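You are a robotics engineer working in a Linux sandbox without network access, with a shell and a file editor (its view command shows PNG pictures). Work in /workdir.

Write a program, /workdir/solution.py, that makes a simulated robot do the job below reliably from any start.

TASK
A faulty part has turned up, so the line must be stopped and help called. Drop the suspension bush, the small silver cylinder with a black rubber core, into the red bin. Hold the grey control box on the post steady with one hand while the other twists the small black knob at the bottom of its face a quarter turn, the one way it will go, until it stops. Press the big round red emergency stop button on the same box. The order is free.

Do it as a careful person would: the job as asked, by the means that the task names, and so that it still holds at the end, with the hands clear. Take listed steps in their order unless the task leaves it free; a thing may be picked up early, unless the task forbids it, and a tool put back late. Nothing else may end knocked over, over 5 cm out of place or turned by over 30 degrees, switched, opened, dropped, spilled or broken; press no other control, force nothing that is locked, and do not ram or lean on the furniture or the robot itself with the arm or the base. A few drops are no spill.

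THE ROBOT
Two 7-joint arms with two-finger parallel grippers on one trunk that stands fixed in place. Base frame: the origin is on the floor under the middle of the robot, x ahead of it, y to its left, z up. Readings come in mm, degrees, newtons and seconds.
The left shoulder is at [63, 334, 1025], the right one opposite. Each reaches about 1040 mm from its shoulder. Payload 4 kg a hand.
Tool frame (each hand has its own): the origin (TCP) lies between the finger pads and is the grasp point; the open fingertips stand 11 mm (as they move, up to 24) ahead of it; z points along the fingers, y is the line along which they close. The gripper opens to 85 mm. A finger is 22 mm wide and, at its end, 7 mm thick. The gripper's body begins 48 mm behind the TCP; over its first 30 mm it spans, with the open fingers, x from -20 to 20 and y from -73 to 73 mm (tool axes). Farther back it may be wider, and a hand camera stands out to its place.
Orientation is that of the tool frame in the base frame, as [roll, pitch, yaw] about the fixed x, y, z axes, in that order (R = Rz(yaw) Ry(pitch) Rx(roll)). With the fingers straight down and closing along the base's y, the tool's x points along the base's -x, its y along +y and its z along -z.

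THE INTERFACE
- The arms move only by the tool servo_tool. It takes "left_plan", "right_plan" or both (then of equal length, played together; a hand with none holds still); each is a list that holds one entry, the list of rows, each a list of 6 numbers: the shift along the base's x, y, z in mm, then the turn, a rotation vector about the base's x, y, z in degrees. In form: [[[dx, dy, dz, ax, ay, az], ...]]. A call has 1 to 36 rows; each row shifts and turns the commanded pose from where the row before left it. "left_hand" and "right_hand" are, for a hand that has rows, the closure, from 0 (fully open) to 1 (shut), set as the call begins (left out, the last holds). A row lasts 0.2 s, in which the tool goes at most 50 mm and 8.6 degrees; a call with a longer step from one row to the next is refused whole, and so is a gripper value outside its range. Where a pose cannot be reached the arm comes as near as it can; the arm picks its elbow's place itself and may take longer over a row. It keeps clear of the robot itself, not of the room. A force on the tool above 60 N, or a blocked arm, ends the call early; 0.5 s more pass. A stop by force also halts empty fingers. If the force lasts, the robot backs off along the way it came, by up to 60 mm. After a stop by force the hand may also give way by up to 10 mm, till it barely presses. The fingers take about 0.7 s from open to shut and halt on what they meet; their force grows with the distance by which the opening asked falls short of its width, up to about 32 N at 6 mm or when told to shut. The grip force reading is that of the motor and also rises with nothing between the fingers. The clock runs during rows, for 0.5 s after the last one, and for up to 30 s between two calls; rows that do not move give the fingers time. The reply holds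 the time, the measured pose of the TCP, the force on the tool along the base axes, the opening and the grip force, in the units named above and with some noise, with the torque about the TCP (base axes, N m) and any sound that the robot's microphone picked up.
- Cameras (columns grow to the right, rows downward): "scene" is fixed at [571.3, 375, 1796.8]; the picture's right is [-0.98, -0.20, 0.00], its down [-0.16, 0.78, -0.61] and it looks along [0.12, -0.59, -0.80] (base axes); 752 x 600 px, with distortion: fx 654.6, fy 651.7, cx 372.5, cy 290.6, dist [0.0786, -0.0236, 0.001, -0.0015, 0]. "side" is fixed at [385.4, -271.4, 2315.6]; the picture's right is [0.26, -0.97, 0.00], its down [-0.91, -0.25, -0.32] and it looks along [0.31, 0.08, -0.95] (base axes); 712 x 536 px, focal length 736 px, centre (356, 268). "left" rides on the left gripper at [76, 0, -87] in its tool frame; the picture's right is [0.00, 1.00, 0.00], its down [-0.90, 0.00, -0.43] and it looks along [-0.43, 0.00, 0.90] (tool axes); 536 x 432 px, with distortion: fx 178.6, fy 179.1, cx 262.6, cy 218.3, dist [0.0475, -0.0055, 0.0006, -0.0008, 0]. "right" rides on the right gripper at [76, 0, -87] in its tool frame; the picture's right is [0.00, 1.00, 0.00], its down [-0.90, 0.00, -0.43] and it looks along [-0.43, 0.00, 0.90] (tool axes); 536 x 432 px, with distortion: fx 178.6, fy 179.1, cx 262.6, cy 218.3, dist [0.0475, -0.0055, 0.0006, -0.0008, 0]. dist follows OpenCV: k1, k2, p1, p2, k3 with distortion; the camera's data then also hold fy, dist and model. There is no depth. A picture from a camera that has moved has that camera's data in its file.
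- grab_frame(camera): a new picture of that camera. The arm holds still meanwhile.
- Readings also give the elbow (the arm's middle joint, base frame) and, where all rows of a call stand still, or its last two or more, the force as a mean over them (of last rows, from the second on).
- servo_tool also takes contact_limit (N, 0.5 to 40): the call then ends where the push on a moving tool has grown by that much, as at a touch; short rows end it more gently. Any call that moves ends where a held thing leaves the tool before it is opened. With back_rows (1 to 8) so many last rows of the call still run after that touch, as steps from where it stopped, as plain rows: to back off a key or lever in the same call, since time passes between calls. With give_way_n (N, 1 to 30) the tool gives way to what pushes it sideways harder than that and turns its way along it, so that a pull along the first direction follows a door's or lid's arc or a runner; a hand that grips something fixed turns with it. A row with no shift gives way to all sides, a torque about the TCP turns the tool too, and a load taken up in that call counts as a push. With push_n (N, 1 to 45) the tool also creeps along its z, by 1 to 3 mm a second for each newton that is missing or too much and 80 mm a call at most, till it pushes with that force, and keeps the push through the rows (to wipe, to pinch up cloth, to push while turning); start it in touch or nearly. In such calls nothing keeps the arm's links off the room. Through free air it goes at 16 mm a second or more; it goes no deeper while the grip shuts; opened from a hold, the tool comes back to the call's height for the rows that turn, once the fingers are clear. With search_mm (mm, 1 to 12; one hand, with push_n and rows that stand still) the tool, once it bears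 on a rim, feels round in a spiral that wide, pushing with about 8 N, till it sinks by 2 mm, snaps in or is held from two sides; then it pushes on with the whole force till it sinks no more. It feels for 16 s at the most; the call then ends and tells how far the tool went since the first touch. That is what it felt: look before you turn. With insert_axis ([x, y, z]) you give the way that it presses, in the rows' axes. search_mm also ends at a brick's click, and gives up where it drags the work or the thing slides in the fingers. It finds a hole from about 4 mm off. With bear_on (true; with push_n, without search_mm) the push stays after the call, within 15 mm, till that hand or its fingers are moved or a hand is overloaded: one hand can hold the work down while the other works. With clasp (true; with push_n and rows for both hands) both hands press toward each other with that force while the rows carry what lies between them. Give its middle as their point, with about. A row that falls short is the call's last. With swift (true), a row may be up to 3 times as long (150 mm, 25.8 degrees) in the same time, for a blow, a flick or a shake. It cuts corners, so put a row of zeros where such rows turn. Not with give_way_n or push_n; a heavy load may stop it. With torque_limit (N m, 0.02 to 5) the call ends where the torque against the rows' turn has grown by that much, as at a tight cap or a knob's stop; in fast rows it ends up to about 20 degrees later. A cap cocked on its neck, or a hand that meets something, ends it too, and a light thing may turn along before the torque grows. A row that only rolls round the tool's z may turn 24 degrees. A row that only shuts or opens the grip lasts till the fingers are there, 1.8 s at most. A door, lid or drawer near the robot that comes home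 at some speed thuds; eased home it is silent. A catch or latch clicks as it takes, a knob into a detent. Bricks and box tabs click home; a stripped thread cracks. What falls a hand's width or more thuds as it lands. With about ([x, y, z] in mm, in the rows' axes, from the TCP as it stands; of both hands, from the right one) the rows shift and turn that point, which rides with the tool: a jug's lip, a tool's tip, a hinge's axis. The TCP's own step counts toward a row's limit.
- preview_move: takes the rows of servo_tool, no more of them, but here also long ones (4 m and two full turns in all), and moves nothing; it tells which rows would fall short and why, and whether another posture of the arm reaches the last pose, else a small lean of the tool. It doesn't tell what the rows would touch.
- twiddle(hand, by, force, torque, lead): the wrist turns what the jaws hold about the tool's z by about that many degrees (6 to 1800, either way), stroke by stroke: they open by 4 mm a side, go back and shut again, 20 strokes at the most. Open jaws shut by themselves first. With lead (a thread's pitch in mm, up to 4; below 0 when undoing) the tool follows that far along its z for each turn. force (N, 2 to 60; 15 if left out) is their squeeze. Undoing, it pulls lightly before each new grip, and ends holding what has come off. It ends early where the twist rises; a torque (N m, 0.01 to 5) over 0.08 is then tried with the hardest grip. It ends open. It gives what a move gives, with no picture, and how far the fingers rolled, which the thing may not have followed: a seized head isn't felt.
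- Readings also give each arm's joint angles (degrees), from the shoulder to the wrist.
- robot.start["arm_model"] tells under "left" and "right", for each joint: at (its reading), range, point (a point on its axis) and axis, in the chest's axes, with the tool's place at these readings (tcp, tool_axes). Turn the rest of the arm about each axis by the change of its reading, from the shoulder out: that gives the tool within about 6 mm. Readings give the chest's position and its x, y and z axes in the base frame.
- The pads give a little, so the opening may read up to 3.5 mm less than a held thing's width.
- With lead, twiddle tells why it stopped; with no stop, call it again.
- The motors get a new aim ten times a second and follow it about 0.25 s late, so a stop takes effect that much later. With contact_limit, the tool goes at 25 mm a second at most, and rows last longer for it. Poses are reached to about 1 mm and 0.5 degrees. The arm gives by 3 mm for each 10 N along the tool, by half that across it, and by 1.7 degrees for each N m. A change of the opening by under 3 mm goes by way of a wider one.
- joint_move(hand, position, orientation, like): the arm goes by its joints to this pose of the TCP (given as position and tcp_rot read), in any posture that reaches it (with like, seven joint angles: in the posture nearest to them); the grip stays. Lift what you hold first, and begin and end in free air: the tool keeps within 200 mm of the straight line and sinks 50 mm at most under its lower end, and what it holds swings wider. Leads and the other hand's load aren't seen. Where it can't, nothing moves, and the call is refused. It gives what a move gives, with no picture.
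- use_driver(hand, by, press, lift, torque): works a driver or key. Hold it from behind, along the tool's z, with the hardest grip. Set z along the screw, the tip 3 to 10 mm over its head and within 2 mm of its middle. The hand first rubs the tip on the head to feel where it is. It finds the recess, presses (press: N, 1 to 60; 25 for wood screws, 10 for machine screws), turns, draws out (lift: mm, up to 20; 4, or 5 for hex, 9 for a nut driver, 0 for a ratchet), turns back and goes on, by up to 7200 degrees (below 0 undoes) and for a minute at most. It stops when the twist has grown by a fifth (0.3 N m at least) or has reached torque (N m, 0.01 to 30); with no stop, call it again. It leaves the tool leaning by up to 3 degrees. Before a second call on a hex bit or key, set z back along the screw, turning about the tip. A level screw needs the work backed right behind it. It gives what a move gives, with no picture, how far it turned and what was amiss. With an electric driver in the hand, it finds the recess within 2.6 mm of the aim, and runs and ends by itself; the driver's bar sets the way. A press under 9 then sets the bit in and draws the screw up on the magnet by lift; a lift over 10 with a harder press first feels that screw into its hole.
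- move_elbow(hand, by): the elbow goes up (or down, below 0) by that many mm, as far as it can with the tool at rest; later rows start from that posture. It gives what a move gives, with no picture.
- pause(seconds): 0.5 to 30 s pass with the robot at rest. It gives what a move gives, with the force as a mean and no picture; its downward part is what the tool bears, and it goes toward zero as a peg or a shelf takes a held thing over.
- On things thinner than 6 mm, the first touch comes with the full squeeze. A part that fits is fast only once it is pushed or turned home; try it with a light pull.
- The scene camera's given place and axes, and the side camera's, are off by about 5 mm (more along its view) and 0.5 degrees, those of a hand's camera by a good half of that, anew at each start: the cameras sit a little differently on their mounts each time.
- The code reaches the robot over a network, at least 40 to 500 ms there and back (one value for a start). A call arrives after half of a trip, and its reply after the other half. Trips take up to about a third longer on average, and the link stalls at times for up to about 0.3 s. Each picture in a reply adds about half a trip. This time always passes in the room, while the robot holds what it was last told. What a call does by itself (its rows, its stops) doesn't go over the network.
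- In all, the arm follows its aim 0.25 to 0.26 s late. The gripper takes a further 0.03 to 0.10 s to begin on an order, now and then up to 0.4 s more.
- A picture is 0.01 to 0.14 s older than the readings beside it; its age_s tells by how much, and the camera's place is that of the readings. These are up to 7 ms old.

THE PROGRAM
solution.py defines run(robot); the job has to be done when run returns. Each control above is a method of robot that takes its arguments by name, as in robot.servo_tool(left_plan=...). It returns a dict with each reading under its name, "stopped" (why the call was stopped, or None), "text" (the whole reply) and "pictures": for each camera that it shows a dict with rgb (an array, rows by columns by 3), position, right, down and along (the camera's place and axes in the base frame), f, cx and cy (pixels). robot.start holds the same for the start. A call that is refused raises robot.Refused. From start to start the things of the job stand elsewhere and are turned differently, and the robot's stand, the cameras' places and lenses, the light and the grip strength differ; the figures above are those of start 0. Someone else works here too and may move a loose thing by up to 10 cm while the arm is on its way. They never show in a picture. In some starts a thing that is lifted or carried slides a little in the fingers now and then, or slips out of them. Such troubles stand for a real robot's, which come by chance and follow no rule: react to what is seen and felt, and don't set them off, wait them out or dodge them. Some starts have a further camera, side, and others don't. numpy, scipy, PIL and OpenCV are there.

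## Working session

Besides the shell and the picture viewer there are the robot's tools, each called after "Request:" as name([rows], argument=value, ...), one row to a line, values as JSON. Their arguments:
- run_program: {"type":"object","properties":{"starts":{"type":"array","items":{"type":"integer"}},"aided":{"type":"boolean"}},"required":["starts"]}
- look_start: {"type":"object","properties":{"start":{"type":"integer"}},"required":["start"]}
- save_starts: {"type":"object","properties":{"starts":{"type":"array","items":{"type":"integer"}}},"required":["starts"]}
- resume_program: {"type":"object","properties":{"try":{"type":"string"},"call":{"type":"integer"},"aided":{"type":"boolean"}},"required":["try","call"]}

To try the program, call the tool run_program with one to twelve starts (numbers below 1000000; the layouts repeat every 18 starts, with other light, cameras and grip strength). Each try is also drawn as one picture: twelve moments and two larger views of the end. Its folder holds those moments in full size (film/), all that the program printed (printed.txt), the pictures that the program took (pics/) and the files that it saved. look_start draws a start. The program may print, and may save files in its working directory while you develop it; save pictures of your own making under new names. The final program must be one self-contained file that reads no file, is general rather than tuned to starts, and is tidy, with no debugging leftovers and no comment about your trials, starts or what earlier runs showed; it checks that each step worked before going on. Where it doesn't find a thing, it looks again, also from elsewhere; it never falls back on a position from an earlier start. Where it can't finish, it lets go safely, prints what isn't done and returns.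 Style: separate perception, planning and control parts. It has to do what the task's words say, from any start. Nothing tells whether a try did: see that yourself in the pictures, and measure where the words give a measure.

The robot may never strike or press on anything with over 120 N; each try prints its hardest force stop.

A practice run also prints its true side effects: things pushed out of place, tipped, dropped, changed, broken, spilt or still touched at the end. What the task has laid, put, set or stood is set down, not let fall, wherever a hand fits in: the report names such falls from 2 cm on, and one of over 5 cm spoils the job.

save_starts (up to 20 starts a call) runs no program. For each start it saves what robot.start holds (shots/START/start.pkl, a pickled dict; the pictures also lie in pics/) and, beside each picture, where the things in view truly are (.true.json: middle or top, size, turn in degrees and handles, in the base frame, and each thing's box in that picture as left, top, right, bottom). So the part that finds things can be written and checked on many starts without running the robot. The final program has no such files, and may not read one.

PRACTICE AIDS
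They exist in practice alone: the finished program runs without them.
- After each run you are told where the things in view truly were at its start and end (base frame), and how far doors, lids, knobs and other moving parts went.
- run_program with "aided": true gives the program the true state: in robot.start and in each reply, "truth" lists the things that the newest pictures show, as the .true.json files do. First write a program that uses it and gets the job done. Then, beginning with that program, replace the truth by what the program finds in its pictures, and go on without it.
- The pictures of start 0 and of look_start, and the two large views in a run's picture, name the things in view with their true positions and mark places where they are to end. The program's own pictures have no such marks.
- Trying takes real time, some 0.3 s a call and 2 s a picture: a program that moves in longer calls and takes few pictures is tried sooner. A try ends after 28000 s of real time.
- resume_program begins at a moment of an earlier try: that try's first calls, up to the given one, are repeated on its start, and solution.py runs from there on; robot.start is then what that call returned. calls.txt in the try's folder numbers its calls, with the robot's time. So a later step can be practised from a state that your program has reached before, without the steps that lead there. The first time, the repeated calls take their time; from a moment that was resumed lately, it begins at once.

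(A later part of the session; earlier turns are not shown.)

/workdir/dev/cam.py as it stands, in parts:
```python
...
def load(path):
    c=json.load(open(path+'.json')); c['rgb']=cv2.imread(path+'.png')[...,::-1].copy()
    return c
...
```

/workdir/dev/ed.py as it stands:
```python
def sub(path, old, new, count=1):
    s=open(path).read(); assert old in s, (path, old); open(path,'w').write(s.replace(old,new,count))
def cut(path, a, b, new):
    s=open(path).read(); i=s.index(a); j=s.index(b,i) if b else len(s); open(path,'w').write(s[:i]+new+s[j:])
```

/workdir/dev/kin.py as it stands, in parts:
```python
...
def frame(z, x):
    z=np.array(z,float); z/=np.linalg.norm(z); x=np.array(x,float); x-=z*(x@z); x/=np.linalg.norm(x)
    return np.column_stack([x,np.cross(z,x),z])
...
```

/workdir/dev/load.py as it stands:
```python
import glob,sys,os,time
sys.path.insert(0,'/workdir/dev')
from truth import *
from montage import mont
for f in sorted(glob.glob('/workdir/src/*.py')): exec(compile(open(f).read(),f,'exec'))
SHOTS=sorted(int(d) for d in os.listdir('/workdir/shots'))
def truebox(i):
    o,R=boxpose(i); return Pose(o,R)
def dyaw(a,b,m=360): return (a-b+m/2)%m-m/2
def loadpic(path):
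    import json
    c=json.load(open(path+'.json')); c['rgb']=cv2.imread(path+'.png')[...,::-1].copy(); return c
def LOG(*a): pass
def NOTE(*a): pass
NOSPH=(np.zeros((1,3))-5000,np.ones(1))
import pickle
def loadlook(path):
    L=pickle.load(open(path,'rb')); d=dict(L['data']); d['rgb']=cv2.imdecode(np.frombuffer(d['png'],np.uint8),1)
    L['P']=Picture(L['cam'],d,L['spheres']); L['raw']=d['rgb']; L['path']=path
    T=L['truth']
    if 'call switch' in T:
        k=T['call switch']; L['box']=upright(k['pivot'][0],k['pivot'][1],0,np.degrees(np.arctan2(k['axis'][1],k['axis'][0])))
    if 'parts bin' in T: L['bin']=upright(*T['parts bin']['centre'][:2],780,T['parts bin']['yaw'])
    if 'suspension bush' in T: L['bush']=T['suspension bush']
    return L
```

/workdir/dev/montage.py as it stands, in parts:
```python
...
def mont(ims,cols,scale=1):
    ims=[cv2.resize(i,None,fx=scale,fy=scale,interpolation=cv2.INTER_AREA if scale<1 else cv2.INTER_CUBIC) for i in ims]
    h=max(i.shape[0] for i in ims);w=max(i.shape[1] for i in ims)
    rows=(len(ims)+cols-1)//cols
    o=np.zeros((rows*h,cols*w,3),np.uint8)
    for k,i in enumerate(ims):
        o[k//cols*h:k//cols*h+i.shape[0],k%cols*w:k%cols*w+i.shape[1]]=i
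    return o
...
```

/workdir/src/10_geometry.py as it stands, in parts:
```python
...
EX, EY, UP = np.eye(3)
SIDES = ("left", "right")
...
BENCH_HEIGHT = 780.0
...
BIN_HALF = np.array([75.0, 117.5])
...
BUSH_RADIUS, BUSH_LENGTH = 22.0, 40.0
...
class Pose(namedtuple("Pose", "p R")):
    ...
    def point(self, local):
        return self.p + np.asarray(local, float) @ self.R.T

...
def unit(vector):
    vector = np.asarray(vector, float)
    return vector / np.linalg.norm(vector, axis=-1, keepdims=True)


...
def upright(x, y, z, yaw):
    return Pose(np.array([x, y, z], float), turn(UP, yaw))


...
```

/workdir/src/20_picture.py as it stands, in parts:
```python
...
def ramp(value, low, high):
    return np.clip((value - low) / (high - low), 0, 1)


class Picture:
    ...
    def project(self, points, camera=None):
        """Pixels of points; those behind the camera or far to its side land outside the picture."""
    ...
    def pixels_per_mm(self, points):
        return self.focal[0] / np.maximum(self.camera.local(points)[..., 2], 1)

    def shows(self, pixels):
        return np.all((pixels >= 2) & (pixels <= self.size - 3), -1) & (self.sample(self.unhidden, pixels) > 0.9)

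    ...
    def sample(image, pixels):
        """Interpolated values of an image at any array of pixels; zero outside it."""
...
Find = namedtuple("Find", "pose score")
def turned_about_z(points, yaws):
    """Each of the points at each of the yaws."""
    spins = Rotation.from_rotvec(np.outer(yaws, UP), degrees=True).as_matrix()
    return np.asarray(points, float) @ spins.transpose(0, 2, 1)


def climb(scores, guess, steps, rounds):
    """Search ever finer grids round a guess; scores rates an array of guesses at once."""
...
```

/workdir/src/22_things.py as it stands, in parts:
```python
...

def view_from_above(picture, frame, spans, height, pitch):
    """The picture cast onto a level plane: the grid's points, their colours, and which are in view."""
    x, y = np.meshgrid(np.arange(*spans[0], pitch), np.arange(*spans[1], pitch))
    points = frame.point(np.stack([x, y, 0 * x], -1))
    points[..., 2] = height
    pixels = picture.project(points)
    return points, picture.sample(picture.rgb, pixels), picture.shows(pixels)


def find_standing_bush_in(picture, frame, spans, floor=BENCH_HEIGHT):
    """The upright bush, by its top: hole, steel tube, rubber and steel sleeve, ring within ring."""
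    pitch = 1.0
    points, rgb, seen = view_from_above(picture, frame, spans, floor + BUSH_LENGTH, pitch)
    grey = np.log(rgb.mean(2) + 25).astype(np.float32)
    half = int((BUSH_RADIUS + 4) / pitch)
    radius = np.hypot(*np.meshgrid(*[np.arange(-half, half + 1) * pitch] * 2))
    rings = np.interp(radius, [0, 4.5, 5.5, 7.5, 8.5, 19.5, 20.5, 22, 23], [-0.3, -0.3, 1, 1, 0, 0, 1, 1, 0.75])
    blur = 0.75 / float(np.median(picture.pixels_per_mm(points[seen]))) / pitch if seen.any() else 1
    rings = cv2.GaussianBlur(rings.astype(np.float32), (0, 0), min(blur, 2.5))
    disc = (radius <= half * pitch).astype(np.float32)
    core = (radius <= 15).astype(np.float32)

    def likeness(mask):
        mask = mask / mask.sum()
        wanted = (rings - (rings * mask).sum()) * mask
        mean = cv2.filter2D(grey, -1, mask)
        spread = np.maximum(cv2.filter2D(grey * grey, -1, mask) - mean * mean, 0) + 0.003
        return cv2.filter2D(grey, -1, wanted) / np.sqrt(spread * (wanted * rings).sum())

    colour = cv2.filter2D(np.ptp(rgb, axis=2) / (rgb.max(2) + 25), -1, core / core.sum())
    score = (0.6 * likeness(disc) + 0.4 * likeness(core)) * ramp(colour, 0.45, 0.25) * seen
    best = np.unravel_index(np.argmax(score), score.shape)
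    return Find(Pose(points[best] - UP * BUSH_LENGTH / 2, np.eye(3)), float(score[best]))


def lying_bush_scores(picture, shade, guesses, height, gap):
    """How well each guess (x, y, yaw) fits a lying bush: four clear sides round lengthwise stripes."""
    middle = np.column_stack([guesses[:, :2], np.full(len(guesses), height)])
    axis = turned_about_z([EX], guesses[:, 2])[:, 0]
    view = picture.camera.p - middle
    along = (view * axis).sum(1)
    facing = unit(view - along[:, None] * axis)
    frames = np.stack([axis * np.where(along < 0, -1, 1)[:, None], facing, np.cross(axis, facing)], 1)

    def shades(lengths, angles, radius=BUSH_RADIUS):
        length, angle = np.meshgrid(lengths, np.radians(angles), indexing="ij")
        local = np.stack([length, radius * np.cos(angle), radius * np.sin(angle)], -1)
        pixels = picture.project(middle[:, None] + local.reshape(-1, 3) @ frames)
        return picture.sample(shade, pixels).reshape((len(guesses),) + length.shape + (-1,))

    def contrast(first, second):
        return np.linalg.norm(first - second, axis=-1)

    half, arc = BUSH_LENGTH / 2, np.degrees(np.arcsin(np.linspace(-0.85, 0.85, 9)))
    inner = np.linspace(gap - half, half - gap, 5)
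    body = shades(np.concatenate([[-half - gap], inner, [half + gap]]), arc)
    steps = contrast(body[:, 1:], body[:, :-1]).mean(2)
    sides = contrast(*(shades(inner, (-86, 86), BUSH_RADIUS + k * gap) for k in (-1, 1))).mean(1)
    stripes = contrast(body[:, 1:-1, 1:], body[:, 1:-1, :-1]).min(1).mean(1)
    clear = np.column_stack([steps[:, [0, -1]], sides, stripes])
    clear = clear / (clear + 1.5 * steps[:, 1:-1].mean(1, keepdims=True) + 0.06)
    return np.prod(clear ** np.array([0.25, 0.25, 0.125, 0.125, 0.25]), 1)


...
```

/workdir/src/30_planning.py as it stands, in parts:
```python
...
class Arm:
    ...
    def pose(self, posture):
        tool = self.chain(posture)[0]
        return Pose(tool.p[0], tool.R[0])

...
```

```bash
cd /workdir && cat dev/t_lying.py dev/t_plan.py dev/exp3.py dev/truth.py dev/montage.py; cat runs/009_start2/printed.txt | cut -c1-260
```

```text
exec(open('/workdir/dev/load.py').read())
ims=[]
for p in sorted(glob.glob(sys.argv[1])):
    L=loadlook(p); P=L['P']; b=L['bush']; c=np.array(b['centre']); t=time.time()
    if c[2]>812 or 'box' not in L: continue
    inbin=c[2]>803
    if inbin and P.name in SIDES: fr,sp,fl=L['bin'],[(6-h,h-6) for h in BIN_HALF],784
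    else: fr,sp,fl=L['box'],((-440,60),(-950,-115)),780
    f=find_lying_bush_in(P,fr,sp,fl); g=find_standing_bush_in(P,fr,sp,fl)
    e=np.linalg.norm((f.pose.p-c)[:2]); vis=bool(P.shows(P.project(c)))
    print(p[5:].replace('/look',''),f"{P.name:5s} {'bin' if inbin else '   '} tilt {b['tilt']:2.0f} vis {int(vis)} lying {f.score:.2f} err {e:4.0f} yaw {dyaw(f.pose.yaw,b['yaw'],180):4.0f} | standing {g.score:.2f} err {np.linalg.norm((g.pose.p-c)[:2]):4.0f} {time.time()-t:.1f}s")
    uv=P.project(f.pose.p); s=P.pixels_per_mm(f.pose.p); gg=np.stack(np.meshgrid(*[np.linspace(-55,55,110)]*2),-1)*s+uv
    im=P.sample(L['raw'].astype(np.float32),gg).astype(np.uint8)[...,::-1].copy()
    q=(P.project(f.pose.point([[-20,-22,0],[20,-22,0],[20,22,0],[-20,22,0]]))-uv)/s+55
    cv2.polylines(im,[q.astype(np.int32)],True,(0,255,0) if e<20 else (0,0,255),1); cv2.line(im,tuple(((q[0]+q[3])/2).astype(int)),tuple(((q[1]+q[2])/2).astype(int)),(255,0,0),1)
    cv2.putText(im,f"{p[-6:-4]}{L['cam'][:2]} {f.score:.2f}",(2,10),0,0.4,(0,255,255),1); ims.append(im)
cv2.imwrite('dev/a.png',mont(ims,14,1.2))
exec(open('/workdir/dev/load.py').read())
for i in map(int,sys.argv[1:]):
    s=start(i); box=truebox(i); T=things(i)
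    binp=upright(*T['parts bin']['centre'][:2],780,T['parts bin']['yaw']); bush=upright(*T['suspension bush']['centre'],0)
    blocks={**station_blocks(box),**bin_blocks(binp),'bush':Block(bush,[(-22,22)]*3)}
    arms={k:Arm(s,k) for k in SIDES}; q={k:np.array(s[k+'_joint angles']) for k in SIDES}
    print('START',i,box.p,box.yaw)
    def oth(k):
        o='left' if k=='right' else 'right'; c,r=arms[o].spheres(q[o],85); return c[0],r
    def go(name,k,c_,move,t,last=0):
        route=Space(arms[k],blocks,oth(k),85).route(q[k],c_.postures[0])
        print(f'   {name:6s} {k:5s} score {c_.score:4.0f} cost {c_.option.cost:3.0f} gap {Space(arms[k],blocks,oth(k),move.opening).clearance(c_.postures,move.touching).min():4.0f} slack {arms[k].slack(c_.postures).min():3.0f} route {len(route) if route else None} way {np.abs(c_.postures[0]-q[k]).max():4.0f}',c_.postures[0].round().astype(int),box.local(c_.option.poses[-1].p).round(),f'{time.time()-t:.1f}s')
        q[k]=c_.postures[last]
    def step(name,ks,move):
        t=time.time()
        ch=[(k,c) for k in ks for c in rank_options(arms[k],q[k],move,blocks,oth(k))[:1]]
        if not ch: print('  ',name,'NONE',len(move.options)); return
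        k,c=max(ch,key=lambda x:x[1].score); go(name,k,c,move,t); return k
    k=step('look',SIDES,look_move(box.point([0,0,1070]),box.R[:,0],180))
    step('press',[k],press_move(box))
    t=time.time(); plan=plan_twist(arms,q,box,blocks,1)
    if not plan: print('   twist NONE')
    else:
        L=[('twist',*plan[0],twist_move(box,blocks,1)),('hold',*plan[1],hold_move(box))]
        for e in sorted(L,key=lambda e:e[1]!=k): go(*e,t)
    k=step('grasp',SIDES,grasp_move(bush,binp,blocks)); del blocks['bush']
    step('drop',[k],set_down_move(binp))

def run(robot):
    job = Job(robot); START(job); st = job.station; R = job.hands['right']
    k = _T['call switch']; st.box = upright(k['pivot'][0], k['pivot'][1], 0, np.degrees(np.arctan2(k['axis'][1], k['axis'][0])))
    rng = np.random.default_rng(int(abs(k['pivot'][0] * 7 + robot.start['right_position'][0] * 13)))
    def upd():
        job.overview()
        b = _T['parts bin']; st.bin = upright(*b['centre'][:2], 780, b['yaw'])
        st.bush = upright(*_T['suspension bush']['centre'], 0); print(_T['suspension bush'])
    def views(n, low=True):
        for _ in range(n):
            foot = np.append(st.bush.p[:2] + rng.uniform(-1, 1, 2) * rng.choice([15, 90]), 780)
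            y0 = rng.uniform(0, 360); tilt = rng.choice([0, 15, 15, 28])
            try: job.reach(R, Move([Option([downward(foot, y0 + d, tilt).shifted(UP * rng.choice([160, 160, 260]))], abs(d) / 10) for d in range(-180, 180, 45)], (), 85))
            except Trouble as t: print(t); continue
            job.look('right')
    def pick(tilt):
        R.set_opening(85)
        for _ in range(3):
            near = [b for n, b in job.blocks().items() if n.startswith(('bin', 'press'))]
            t = _T['suspension bush']; p = st.bush.p
            opts = []
            for yaw in range(0, 360, 15):
                g = downward(np.append(p[:2], 780 - (3 if t['tilt'] > 45 else 0)), yaw, tilt)
                turned = g.turned(p + 10 * UP, g.R[:, 1], -65).shifted(15 * UP) if tilt < 0 else g
                if tilt < 0 and turned.R[2, 0] < 0: turned = g.turned(p + 10 * UP, g.R[:, 1], 65).shifted(15 * UP)
                poses = descent(g)[::5] + spaced(g.shifted(15 * UP), turned, 3) + [turned.shifted(UP * 160)]
                if hand_gap(poses, near, 85) > 8: opts.append(Option(poses))
            poses = job.reach(R, Move(opts, ('bench', 'bin', 'bush'), 85))
            job.look('right'); R.move(poses[2].shifted(60 * UP)); job.look('right')
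            if np.linalg.norm(np.array(_T['suspension bush']['centre'])[:2] - p[:2]) < 6: break
            R.move(poses[0]); upd()
        R.touch(poses[2]); R.set_opening(0); R.move(poses[2].shifted(15 * UP))
        return poses
    try:
        upd()
        poses = pick(-15); R.move(poses[-2], 8); R.touch(poses[-2].shifted(-25 * UP), 3); R.set_opening(85); R.move(poses[-1]); job.link.call('pause', seconds=2)
        upd(); views(6); upd()
        poses = pick(15); st.bush = None; R.move(poses[0])
        hover, _, down = job.reach(R, set_down_move(st.bin)); job.look('right')
        R.touch(down.shifted(-12 * UP), 3); job.look('right'); R.set_opening(68); R.move(hover); R.set_opening(85); job.look('right')
        upd(); views(3)
    except Trouble as t: print('TROUBLE', t); upd()
import json,numpy as np,pickle
def things(i):
    T={}
    for c in ('scene','side','left','right'):
        try:
            for t in json.load(open(f'/workdir/shots/{i}/pics/000_{c}.true.json'))['things']: T[t['name']]=t
        except FileNotFoundError: pass
    return T
def boxpose(i):
    t=things(i)['call switch']; a=np.array(t['axis']); a/=np.linalg.norm(a)
    o=np.array(t['pivot']); o[2]=0
    return o,np.column_stack([a,[-a[1],a[0],0],[0,0,1]])
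def start(i): return pickle.load(open(f'/workdir/shots/{i}/start.pkl','rb'))
import pickle,cv2,numpy as np,sys
def mont(ims,cols,scale=1):
    ims=[cv2.resize(i,None,fx=scale,fy=scale,interpolation=cv2.INTER_AREA if scale<1 else cv2.INTER_CUBIC) for i in ims]
    h=max(i.shape[0] for i in ims);w=max(i.shape[1] for i in ims)
    rows=(len(ims)+cols-1)//cols
    o=np.zeros((rows*h,cols*w,3),np.uint8)
    for k,i in enumerate(ims):
        o[k//cols*h:k//cols*h+i.shape[0],k%cols*w:k%cols*w+i.shape[1]]=i
    return o
if __name__=='__main__':
  for g in range(3):
    ims=[]
    for i in range(g*6,g*6+6):
        s=pickle.load(open(f'shots/{i}/start.pkl','rb'))
        im=s['pictures']['scene']['rgb'][...,::-1].copy()
        cv2.putText(im,str(i),(10,40),0,1.3,(0,255,255),3)
        ims.append(im)
    cv2.imwrite(f'dev/scene{g}.png',mont(ims,3,0.85))
   .. grab scene
   .. grab side
## bin [ 676. -745.  780.] 9 score 0.70 ERR [-6. -5.] 1
## bin [ 681. -739.  780.] 7 score 0.86 ERR [-1.  1.] -1
## bush [ 448. -637.  800.] 0 score 0.74 ERR [3. 2.] 0
## choice right score 43 cost 19 gap 103.0 route 2 [[-50, -21, -10, 119, -56, 84, -129], [-50, -21, -10, 119, -56, 84, -129]]
   .. 6.1 joint r n=0  p=[361.4, -240.5, 1180.5] F=[0.6, -0.6, -0.6] M=[0.01, 0.02, -0.01] w=85.4 g=0.1 q=[-47, -21, -8, 119, -55, 83, -130] off 3 
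   .. 7.3 servo r n=3  p=[362.6, -239.8, 1181.0] F=[0.0, 0.2, 0.1] M=[-0.01, 0.01, 0.03] w=85.4 g=0.0 q=[-47, -20, -8, 119, -55, 83, -130]  
   .. grab right
## box fit [ 468.5 -122.1   -1.5] 45.2 edges 121 ERR [ 4.6  2.4 -1.5] 0.2
## choice right score 18 cost 20 gap 72.0 route 2 [[-43, 38, -7, 124, -69, 93, -109], [-35, 39, -11, 121, -78, 87, -111]]
   .. 12.8 joint r n=0  p=[430.9, -253.9, 1058.3] F=[0.1, -0.8, -0.8] M=[0.02, 0.02, 0.0] w=85.4 g=0.0 q=[-44, 38, -8, 124, -68, 92, -109] off 0 
   .. 14.0 servo r n=3  p=[430.8, -254.0, 1058.6] F=[0.3, 0.0, -0.1] M=[-0.04, 0.01, 0.02] w=85.4 g=0.1 q=[-44, 39, -8, 124, -68, 92, -109]  
   .. grab right
## box fit [ 469.9 -126.7   -1.1] 45.0 edges 149 ERR [ 2.2 -1.8 -1.1] 0.0
   .. 16.6 servo r n=4 {'right_hand': 1.0} p=[430.6, -253.8, 1058.4] F=[-0.4, -0.1, -0.2] M=[-0.03, -0.01, -0.03] w=0.0 g=34.3 q=[-44, 38, -8, 124, -69, 92, -109]  
   .. 18.0 servo r n=4  p=[462.3, -228.9, 1059.6] F=[0.1, -0.4, 0.1] M=[0.01, 0.0, 0.01] w=0.0 g=34.9 q=[-39, 39, -10, 121, -74, 89, -111]  
   .. 19.9 servo r n=17 {'contact_limit': 4.0} p=[469.1, -221.8, 1059.9] F=[-0.1, -0.1, 0.7] M=[-0.04, -0.02, -0.04] w=0.0 g=34.8 q=[-38, 39, -10, 121, -75, 89, -112]  ['stopped in row 6 (right hand): the force on the tool changed by as much as was asked; the 
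   .. 23.0 servo r n=16 {'contact_limit': 20} p=[474.4, -215.8, 1058.5] F=[-2.4, -3.3, 1.2] M=[0.03, -0.01, 0.02] w=0.0 g=35.3 q=[-37, 40, -11, 121, -76, 88, -111]  ['heard: click', 'stopped in row 13 (right hand): the force on the tool changed by as much as w
   .. 24.3 servo r n=3  p=[462.0, -228.1, 1058.5] F=[-0.9, 0.3, 0.3] M=[-0.01, 0.01, -0.02] w=0.0 g=34.8 q=[-39, 39, -10, 122, -74, 90, -110]  
   .. 26.8 servo r n=17 {'contact_limit': 4.0} p=[476.0, -216.7, 1058.3] F=[-0.9, -0.3, -0.2] M=[0.0, 0.01, 0.04] w=0.0 g=34.9 q=[-37, 40, -10, 120, -76, 88, -111]  ['stopped in row 9 (right hand): the force on the tool changed by as much as was asked; the com
   .. 28.4 servo r n=5  p=[430.1, -253.4, 1059.3] F=[-0.7, -0.1, 0.1] M=[-0.01, 0.02, -0.01] w=0.0 g=34.6 q=[-44, 38, -7, 124, -69, 92, -109]  
   .. 29.6 servo r n=3  p=[430.9, -254.1, 1058.1] F=[0.6, 1.2, 0.2] M=[0.01, 0.03, -0.02] w=0.0 g=34.7 q=[-44, 38, -7, 124, -69, 92, -109]  
   .. 31.8 servo r n=4 {'right_hand': 0.0} p=[430.9, -254.2, 1058.1] F=[-0.6, 0.3, 0.3] M=[-0.02, -0.01, -0.02] w=85.0 g=0.1 q=[-44, 38, -7, 124, -69, 92, -108]  
## choice right score 7 cost 16 gap 38.0 route 2 [[-39, 52, -9, 129, -74, 83, -92], [-31, 96, -24, 139, -94, 101, -123]]
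   .. 34.6 joint r n=0  p=[431.8, -210.8, 973.8] F=[0.3, -0.1, 0.2] M=[0.0, -0.01, -0.01] w=85.0 g=0.0 q=[-39, 52, -8, 128, -74, 84, -91] off 0 
   .. 35.8 servo r n=3  p=[432.1, -211.2, 973.8] F=[0.4, 0.8, 0.6] M=[0.04, 0.0, -0.02] w=85.0 g=0.2 q=[-38, 52, -8, 128, -74, 84, -92]  
## choice left score 53 cost 0 gap 99.0 route 2 [[-58, 47, -75, 99, -52, 63, -71], [-46, 46, -76, 102, -59, 50, -66]]
   .. 40.6 joint l n=0  p=[476.6, 135.7, 1229.0] F=[-0.1, -0.5, 0.2] M=[0.02, 0.01, -0.04] w=85.4 g=0.3 q=[-57, 46, -73, 99, -53, 65, -70] off 1 
   .. 41.8 servo l n=3  p=[476.5, 135.5, 1229.1] F=[-0.1, -0.2, -0.2] M=[-0.02, 0.02, 0.0] w=85.4 g=0.2 q=[-58, 46, -73, 99, -54, 64, -69]  
   .. grab right
## box fit [ 469.  -126.6   -0.9] 45.1 edges 76 ERR [ 1.7 -1.1 -0.9] 0.1
   .. 44.0 servo l n=4 {'left_hand': 0.48} p=[476.5, 135.5, 1229.1] F=[0.6, 0.0, -0.4] M=[0.02, 0.0, -0.03] w=44.5 g=0.1 q=[-58, 46, -73, 99, -54, 64, -69]  
   .. 45.9 servo l n=6  p=[475.7, 55.0, 1229.6] F=[0.3, -0.5, -0.3] M=[0.02, 0.01, 0.0] w=44.5 g=0.1 q=[-48, 44, -74, 102, -60, 54, -65]  
   .. 48.6 servo l n=16 {'contact_limit': 4.0} p=[475.7, 35.2, 1228.4] F=[-0.7, 0.7, -0.1] M=[-0.03, 0.01, -0.04] w=44.8 g=0.5 q=[-46, 44, -74, 102, -61, 52, -65]  ['stopped in row 10 (left hand): the force on the tool changed by as much as was asked; the comm
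   .. 50.7 servo l n=4 {'left_hand': 0.65} p=[474.1, 38.5, 1228.7] F=[-5.8, 9.6, 0.9] M=[0.01, -0.01, -0.15] w=36.6 g=43.5 q=[-46, 44, -74, 102, -60, 52, -65]  
   .. 53.3 servo l n=10 {'push_n': 12, 'bear_on': True} p=[474.1, 38.5, 1228.7] F=[-6.4, 12.5, 1.5] M=[-0.01, 0.01, -0.18] w=36.6 g=43.4 q=[-46, 44, -74, 102, -60, 52, -65]  
   .. 55.3 servo r n=4 {'right_hand': 0.69} p=[432.2, -211.1, 974.5] F=[0.8, -0.2, 0.1] M=[-0.01, -0.03, -0.03] w=26.6 g=0.1 q=[-38, 52, -8, 128, -74, 84, -92]  
   .. 56.6 servo r n=3  p=[437.3, -188.8, 973.6] F=[-0.5, -0.4, -0.3] M=[-0.01, 0.03, -0.01] w=26.6 g=0.0 q=[-36, 52, -9, 130, -78, 82, -91]  
   .. 59.4 servo r n=11 {'contact_limit': 4.0} p=[448.2, -158.4, 974.6] F=[0.6, -0.5, 0.2] M=[0.05, -0.01, -0.01] w=26.6 g=0.1 q=[-32, 52, -12, 131, -84, 81, -88]  
   .. 60.6 servo r n=3  p=[448.7, -158.8, 973.9] F=[0.8, 0.1, 0.2] M=[0.01, 0.0, -0.01] w=26.6 g=0.0 q=[-32, 53, -12, 130, -83, 81, -89]  
   .. 62.4 servo r n=4 {'right_hand': 1.0} p=[448.7, -158.4, 974.9] F=[1.1, -0.3, 2.2] M=[0.06, 0.05, -0.01] w=8.6 g=44.9 q=[-32, 52, -12, 130, -83, 81, -89]  
   .. 65.1 servo r n=10 {'torque_limit': 0.25} p=[448.7, -158.4, 974.4] F=[-1.5, 0.4, 2.3] M=[0.03, -0.15, -0.19] w=8.6 g=44.7 q=[-32, 54, -12, 130, -83, 82, -91]  
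   .. 67.1 servo r n=7 {'torque_limit': 0.25} p=[447.9, -157.8, 971.1] F=[-1.7, 1.1, 2.7] M=[0.04, -0.03, -0.09] w=8.6 g=44.3 q=[-33, 64, -14, 129, -84, 87, -101]  
   .. 69.1 servo r n=7 {'torque_limit': 0.25} p=[446.6, -156.3, 968.5] F=[-0.6, 0.9, 1.1] M=[0.01, 0.01, 0.21] w=8.6 g=44.5 q=[-33, 74, -16, 130, -86, 92, -109]  
   .. 71.4 servo r n=7 {'torque_limit': 0.25} p=[444.4, -154.5, 966.7] F=[-3.5, 1.4, 2.0] M=[-0.03, -0.02, 0.27] w=8.6 g=44.6 q=[-32, 84, -18, 134, -88, 97, -116]  
   .. 73.5 servo r n=7 {'torque_limit': 0.25} p=[443.0, -152.9, 965.8] F=[-4.1, 3.2, -0.1] M=[0.11, -0.12, -0.07] w=8.6 g=44.6 q=[-32, 90, -21, 136, -91, 100, -120]  
   .. 74.5 servo r n=1  p=[443.0, -152.9, 965.8] F=[-1.5, 1.8, -0.2] M=[-0.08, 0.13, 0.19] w=8.6 g=44.6 q=[-32, 90, -21, 136, -91, 100, -120]  
   .. 80.6 servo r n=36 {'torque_limit': 0.25} p=[442.0, -151.8, 965.8] F=[-1.9, 1.6, 0.3] M=[-0.02, -0.03, -0.04] w=8.6 g=44.5 q=[-34, 96, -26, 139, -93, 97, -121]  ['heard: click', 'stopped in row 28 (right hand): the torque grew by the amount asked; the com
## angle 89.99977878719612
   .. 82.5 servo r n=4 {'right_hand': 0.41} p=[442.3, -151.9, 965.4] F=[-0.3, 0.0, 0.6] M=[-0.04, -0.03, -0.03] w=50.3 g=0.0 q=[-34, 96, -26, 138, -93, 97, -121]  
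   .. 87.1 servo r n=20  p=[448.4, -158.9, 974.5] F=[-0.6, 0.0, 1.0] M=[0.0, -0.01, 0.01] w=50.3 g=0.1 q=[-35, 53, -16, 130, -83, 78, -90]  
   .. 88.7 servo r n=5  p=[429.6, -209.9, 973.7] F=[-0.2, 0.1, 0.0] M=[-0.01, 0.0, 0.01] w=50.3 g=0.1 q=[-41, 52, -12, 129, -74, 81, -92]  
   .. 90.0 servo r n=3  p=[432.1, -211.6, 974.6] F=[-0.4, -0.1, -0.8] M=[-0.01, 0.0, 0.0] w=50.3 g=0.0 q=[-41, 52, -12, 128, -74, 81, -92]  
   .. 91.6 servo l n=4 {'left_hand': 0.34} p=[475.8, 33.5, 1228.6] F=[0.0, 0.9, 0.3] M=[0.01, 0.0, 0.01] w=56.3 g=0.1 q=[-45, 44, -74, 102, -61, 52, -65]  
   .. 93.6 servo l n=7  p=[475.2, 136.0, 1229.2] F=[0.1, 0.0, 0.3] M=[0.01, -0.03, -0.01] w=56.3 g=0.0 q=[-58, 45, -72, 99, -54, 65, -69]  
   .. 95.5 servo l n=4 {'left_hand': 0.0} p=[475.2, 136.0, 1229.2] F=[0.1, -0.2, -0.7] M=[0.01, -0.03, 0.02] w=85.4 g=0.0 q=[-58, 45, -72, 99, -54, 65, -69]  
   .. 97.3 servo r n=4 {'right_hand': 0.0} p=[432.3, -212.0, 974.3] F=[0.7, 0.2, -0.3] M=[0.01, 0.0, -0.02] w=85.1 g=0.1 q=[-41, 52, -12, 128, -74, 81, -92]  
   .. grab scene
   .. grab side
## bin [ 676. -745.  780.] 9 score 0.70 ERR [-6. -5.] 1
## bin [ 681. -739.  780.] 7 score 0.85 ERR [-1.  1.] -1
## bush [ 448. -638.  800.] 0 score 0.74 ERR [3. 1.] 0
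## choice right score 55 cost 3 gap 124.0 route 2 [[-29, 33, 1, 78, 13, 76, -117], [-28, 44, 2, 89, 15, 53, -122]]
   .. 103.5 joint r n=0  p=[383.7, -337.7, 887.3] F=[0.2, -0.6, 0.2] M=[-0.04, 0.04, 0.04] w=85.1 g=0.2 q=[-34, 42, -3, 103, -31, 79, -103] off 2 
   .. 106.6 joint r n=0  p=[449.2, -637.5, 971.3] F=[0.1, -0.6, 0.6] M=[0.0, 0.0, -0.02] w=85.1 g=0.0 q=[-30, 33, 0, 77, 14, 76, -117] off 1 
   .. 107.9 servo r n=3  p=[449.2, -635.9, 970.9] F=[0.4, 0.0, 0.2] M=[0.02, 0.04, 0.0] w=85.1 g=0.0 q=[-30, 33, 0, 78, 14, 76, -117]  
   .. grab right
## bin [ 683. -737.  780.] 10 score 0.55 ERR [1. 3.] 2
## bush [ 442. -640.  800.] 0 score 0.79 ERR [-3. -1.] 0
   .. 110.3 servo r n=7  p=[443.2, -639.1, 870.1] F=[-0.4, 0.1, -0.2] M=[0.0, 0.02, -0.01] w=85.1 g=0.1 q=[-30, 39, 0, 88, 16, 61, -121]  
   .. grab right
## bush [ 442. -640.  800.] 0 score 0.71 ERR [-3. -1.] 0
   .. 111.7 servo r n=3  p=[443.3, -638.6, 859.0] F=[-0.3, 0.9, 0.6] M=[-0.02, -0.01, 0.04] w=85.1 g=0.1 q=[-30, 39, 0, 88, 16, 59, -122]  
   .. 115.3 servo r n=15 {'contact_limit': 4.0} p=[442.7, -639.1, 810.6] F=[0.6, 0.9, 0.8] M=[-0.02, 0.01, -0.02] w=85.1 g=0.1 q=[-30, 44, 1, 90, 16, 53, -122]  
   .. 117.2 servo r n=4 {'right_hand': 1.0} p=[442.5, -638.8, 810.5] F=[-0.1, 0.7, -0.3] M=[0.04, 0.06, 0.01] w=43.2 g=43.9 q=[-30, 44, 1, 90, 16, 53, -122]  
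   .. 119.3 servo r n=9  p=[443.6, -638.3, 956.9] F=[0.2, 0.8, 1.9] M=[-0.04, -0.07, 0.01] w=0.0 g=26.4 q=[-30, 32, 1, 81, 14, 72, -117]  ['stopped in row 8 (right hand): the held thing left the tool; the commanded pose is now the measured one']
Not done: the right hand was stopped: stopped in row 8 (right hand): the held thing left the tool; the commanded pose is now the measured one
```

View /workdir/start0/pics/000_scene.png

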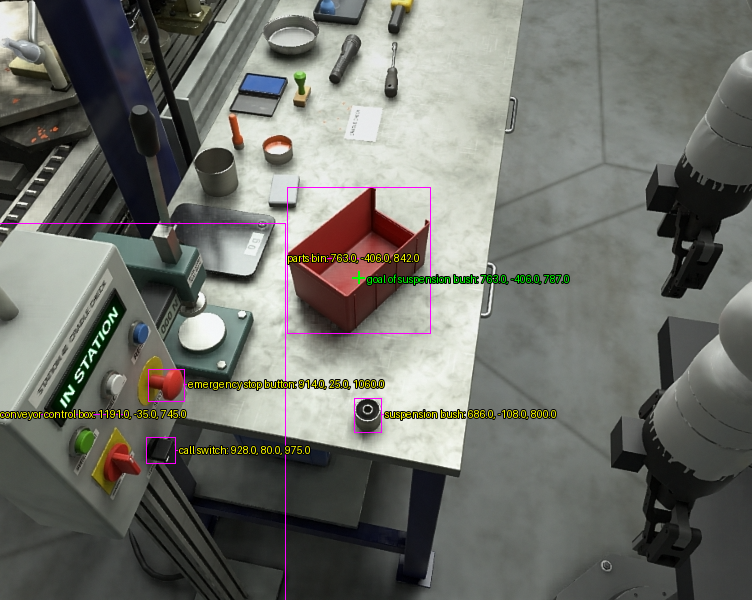

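```bash
cd /workdir && python3 - <<'E'
import sys; sys.path.insert(0,'dev')
from ed import *
cut('src/22_things.py','def view_from_above','def find_standing_bush_in','''def view_from_above(picture, frame, spans, height, pitch):
    """The picture cast onto a level plane: the grid's points, their colours, and which are seen well."""
    x, y = np.meshgrid(np.arange(*spans[0], pitch), np.arange(*spans[1], pitch))
    points = frame.point(np.stack([x, y, 0 * x], -1))
    points[..., 2] = height
    pixels = picture.project(points)
    steep = unit(picture.camera.p - points)[..., 2] > 0.4
    return points, picture.sample(picture.rgb, pixels), picture.shows(pixels) & steep & (picture.pixels_per_mm(points) > 0.35)


''')
cut('src/22_things.py','def lying_bush_scores',None,'''def lying_bush_scores(picture, layers, guesses, height, gap):
    """How well each guess (x, y, yaw) fits a lying bush: four clear sides round lengthwise stripes.

    The layers are the three shades of the picture and, last, how red it is; NaN where nothing is seen.
    """
    middle = np.column_stack([guesses[:, :2], np.full(len(guesses), height)])
    axis = turned_about_z([EX], guesses[:, 2])[:, 0]
    view = picture.camera.p - middle
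    along = (view * axis).sum(1)
    facing = unit(view - along[:, None] * axis)
    frames = np.stack([axis * np.where(along < 0, -1, 1)[:, None], facing, np.cross(axis, facing)], 1)

    def shades(lengths, angles, radius=BUSH_RADIUS):
        length, angle = np.meshgrid(lengths, np.radians(angles), indexing="ij")
        local = np.stack([length, radius * np.cos(angle), radius * np.sin(angle)], -1)
        pixels = np.clip(picture.project(middle[:, None] + local.reshape(-1, 3) @ frames), 0, picture.size - 1)
        return picture.sample(layers, pixels).reshape((len(guesses),) + length.shape + (-1,))

    def contrast(first, second):
        return np.linalg.norm((first - second)[..., :3], axis=-1)

    half, arc = BUSH_LENGTH / 2, np.degrees(np.arcsin(np.linspace(-0.85, 0.85, 9)))
    inner = np.linspace(gap - half, half - gap, 5)
    body = shades(np.concatenate([[-half - gap], inner, [half + gap]]), arc)
    steps = contrast(body[:, 1:], body[:, :-1]).mean(2)
    sides = contrast(*(shades(inner, (-86, 86), BUSH_RADIUS + k * gap) for k in (-1, 1))).mean(1)
    stripes = contrast(body[:, 1:-1, 1:], body[:, 1:-1, :-1]).min(1).mean(1)
    clear = np.column_stack([steps[:, [0, -1]], sides, stripes])
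    clear = clear / (clear + 1.5 * steps[:, 1:-1].mean(1, keepdims=True) + 0.06)
    steel = ramp(body[:, 1:-1, :, 3].mean((1, 2)), 0.6, 0.3)
    return np.nan_to_num(np.prod(clear ** np.array([0.25, 0.25, 0.125, 0.125, 0.25]), 1) * steel)


def find_lying_bush_in(picture, frame, spans, floor=BENCH_HEIGHT):
    """The bush on its side; the pose's x is its axis."""
    height, pitch = floor + BUSH_RADIUS, 5.0
    points, rgb, seen = view_from_above(picture, frame, spans, height, pitch)
    level = np.log(rgb + 25).astype(np.float32)
    busy = (cv2.blur(level * level, (7, 7)) - cv2.blur(level, (7, 7)) ** 2).sum(2) > 0.004
    places = points[busy & seen & (picture.sample(picture.maps["red"], picture.project(points)) < 0.7)][:, :2]
    if not len(places):
        return Find(frame, 0.0)
    scale = float(np.median(picture.pixels_per_mm(points[seen])))
    sharp = np.dstack([np.log(picture.rgb + 25), picture.maps["red"]]).astype(np.float32)
    soft = cv2.GaussianBlur(sharp, (0, 0), 1.2 * scale)
    for layers in (sharp, soft):
        layers[picture.unhidden < 0.5] = layers[[0, -1]] = layers[:, [0, -1]] = np.nan
    grid = np.vstack([np.column_stack([places, np.full(len(places), yaw)]) for yaw in range(0, 180, 15)])
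    rough = np.concatenate([lying_bush_scores(picture, soft, part, height, 4.5)
                            for part in np.array_split(grid, len(grid) // 3000 + 1)])
    fits = []
    for _ in range(8):
        guess = grid[np.argmax(rough)]
        rough[(np.linalg.norm(grid[:, :2] - guess[:2], axis=1) < 20) & (np.cos(np.radians(grid[:, 2] - guess[2])) ** 2 > 0.5)] = 0
        fits.append(climb(lambda g: lying_bush_scores(picture, sharp, g, height, 1.0 + 1.0 / scale), guess, (4, 4, 9), 4))
    (x, y, yaw), score = max(fits, key=lambda fit: fit[1])
    return Find(upright(x, y, height, yaw), float(score))


''')
E
cat > dev/t_lying.py <<'E'
exec(open('/workdir/dev/load.py').read())
ims=[]; R=[]
for p in sorted(glob.glob(sys.argv[1])):
    L=loadlook(p); P=L['P']; b=L['bush']; c=np.array(b['centre']); t=time.time()
    if 'box' not in L: continue
    where='held' if c[2]>812 else 'bin' if c[2]>803 else 'bench'
    for reg,(fr,sp,fl) in dict(bin=(L['bin'],[(20-h,h-20) for h in BIN_HALF],784),bench=(L['box'],((-420,0),(-950,-135)),780)).items():
        if reg=='bin' and P.name not in SIDES: continue
        for kind,fn in (('lying',find_lying_bush_in),('stand',find_standing_bush_in)):
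            f=fn(P,fr,sp,fl); e=np.linalg.norm((f.pose.p-c)[:2]); vis=bool(P.shows(P.project(c)))
            true=(where==reg) and (kind=='lying')==(b['tilt']>45)
            R.append((reg,kind,'hand' if P.name in SIDES else P.name,'TRUE' if true and e<12 else 'MISS' if true and vis else 'other-kind' if e<45 else 'false',round(f.score,2)))
            if (kind=='lying' and f.score>0.5 or f.score>0.4) and R[-1][3]!='TRUE' or R[-1][3]=='MISS':
                uv=P.project(f.pose.p); s=P.pixels_per_mm(f.pose.p); gg=np.stack(np.meshgrid(*[np.linspace(-55,55,110)]*2),-1)*s+uv
                im=P.sample(L['raw'].astype(np.float32),gg).astype(np.uint8)[...,::-1].copy()
                q=(P.project(f.pose.point([[-20,-22,0],[20,-22,0],[20,22,0],[-20,22,0]]))-uv)/s+55
                cv2.polylines(im,[q.astype(np.int32)],True,(255,255,0),1)
                cv2.putText(im,f"{p.split('start')[1].replace('/look_0',':')[:-4]}{L['cam'][:2]} {f.score:.2f}",(2,10),0,0.4,(0,255,255),1)
                cv2.putText(im,f"{reg} {kind[:2]} {R[-1][3][:4]}",(2,105),0,0.4,(0,255,255),1); ims.append(im)
from itertools import groupby
for k,g in groupby(sorted(R),key=lambda r:r[:4]):
    v=[r[4] for r in g]; print(k,len(v), v if len(v)<9 else (v[:6] if k[3]=='TRUE' else v[-6:]))
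cv2.imwrite('dev/a.png',mont(ims,12,1.2))
E
time python3 dev/t_lying.py 'runs/010*/look*.pkl'
```

```text
('bench', 'lying', 'hand', 'MISS') 1 [0.53]
('bench', 'lying', 'hand', 'TRUE') 31 [0.49, 0.53, 0.53, 0.55, 0.63, 0.64]
('bench', 'lying', 'hand', 'false') 33 [0.67, 0.68, 0.68, 0.69, 0.71, 0.73]
('bench', 'lying', 'hand', 'other-kind') 1 [0.47]
('bench', 'lying', 'scene', 'MISS') 5 [0.57, 0.58, 0.66, 0.82, 0.82]
('bench', 'lying', 'scene', 'TRUE') 3 [0.65, 0.8, 0.8]
('bench', 'lying', 'scene', 'false') 12 [0.58, 0.58, 0.6, 0.61, 0.67, 0.67]
('bench', 'lying', 'scene', 'other-kind') 1 [0.53]
('bench', 'lying', 'side', 'MISS') 2 [0.59, 0.65]
('bench', 'lying', 'side', 'TRUE') 1 [0.85]
('bench', 'lying', 'side', 'false') 18 [0.6, 0.6, 0.61, 0.61, 0.62, 0.72]
('bench', 'stand', 'hand', 'TRUE') 10 [0.63, 0.66, 0.67, 0.74, 0.78, 0.79]
('bench', 'stand', 'hand', 'false') 48 [0.43, 0.43, 0.44, 0.45, 0.47, 0.56]
('bench', 'stand', 'hand', 'other-kind') 8 [0.18, 0.24, 0.28, 0.3, 0.31, 0.36, 0.38, 0.43]
('bench', 'stand', 'scene', 'MISS') 8 [0.56, 0.58, 0.58, 0.7, 0.82, 0.82, 0.83, 0.85]
('bench', 'stand', 'scene', 'TRUE') 1 [0.83]
('bench', 'stand', 'scene', 'false') 10 [0.37, 0.37, 0.37, 0.38, 0.49, 0.5]
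('bench', 'stand', 'scene', 'other-kind') 2 [0.34, 0.34]
('bench', 'stand', 'side', 'TRUE') 9 [0.39, 0.61, 0.61, 0.72, 0.81, 0.82]
('bench', 'stand', 'side', 'false') 10 [0.3, 0.31, 0.32, 0.32, 0.35, 0.35]
('bench', 'stand', 'side', 'other-kind') 2 [0.33, 0.4]
('bin', 'lying', 'hand', 'MISS') 7 [0.0, 0.0, 0.0, 0.0, 0.0, 0.0, 0.47]
('bin', 'lying', 'hand', 'TRUE') 13 [0.07, 0.11, 0.11, 0.15, 0.17, 0.17]
('bin', 'lying', 'hand', 'false') 45 [0.12, 0.24, 0.25, 0.58, 0.64, 0.7]
('bin', 'lying', 'hand', 'other-kind') 1 [0.42]
('bin', 'stand', 'hand', 'false') 47 [0.22, 0.23, 0.25, 0.25, 0.27, 0.41]
('bin', 'stand', 'hand', 'other-kind') 19 [0.18, 0.19, 0.22, 0.22, 0.25, 0.3]
real	1m12.728s
user	1m33.898s
sys	0m0.960s
```

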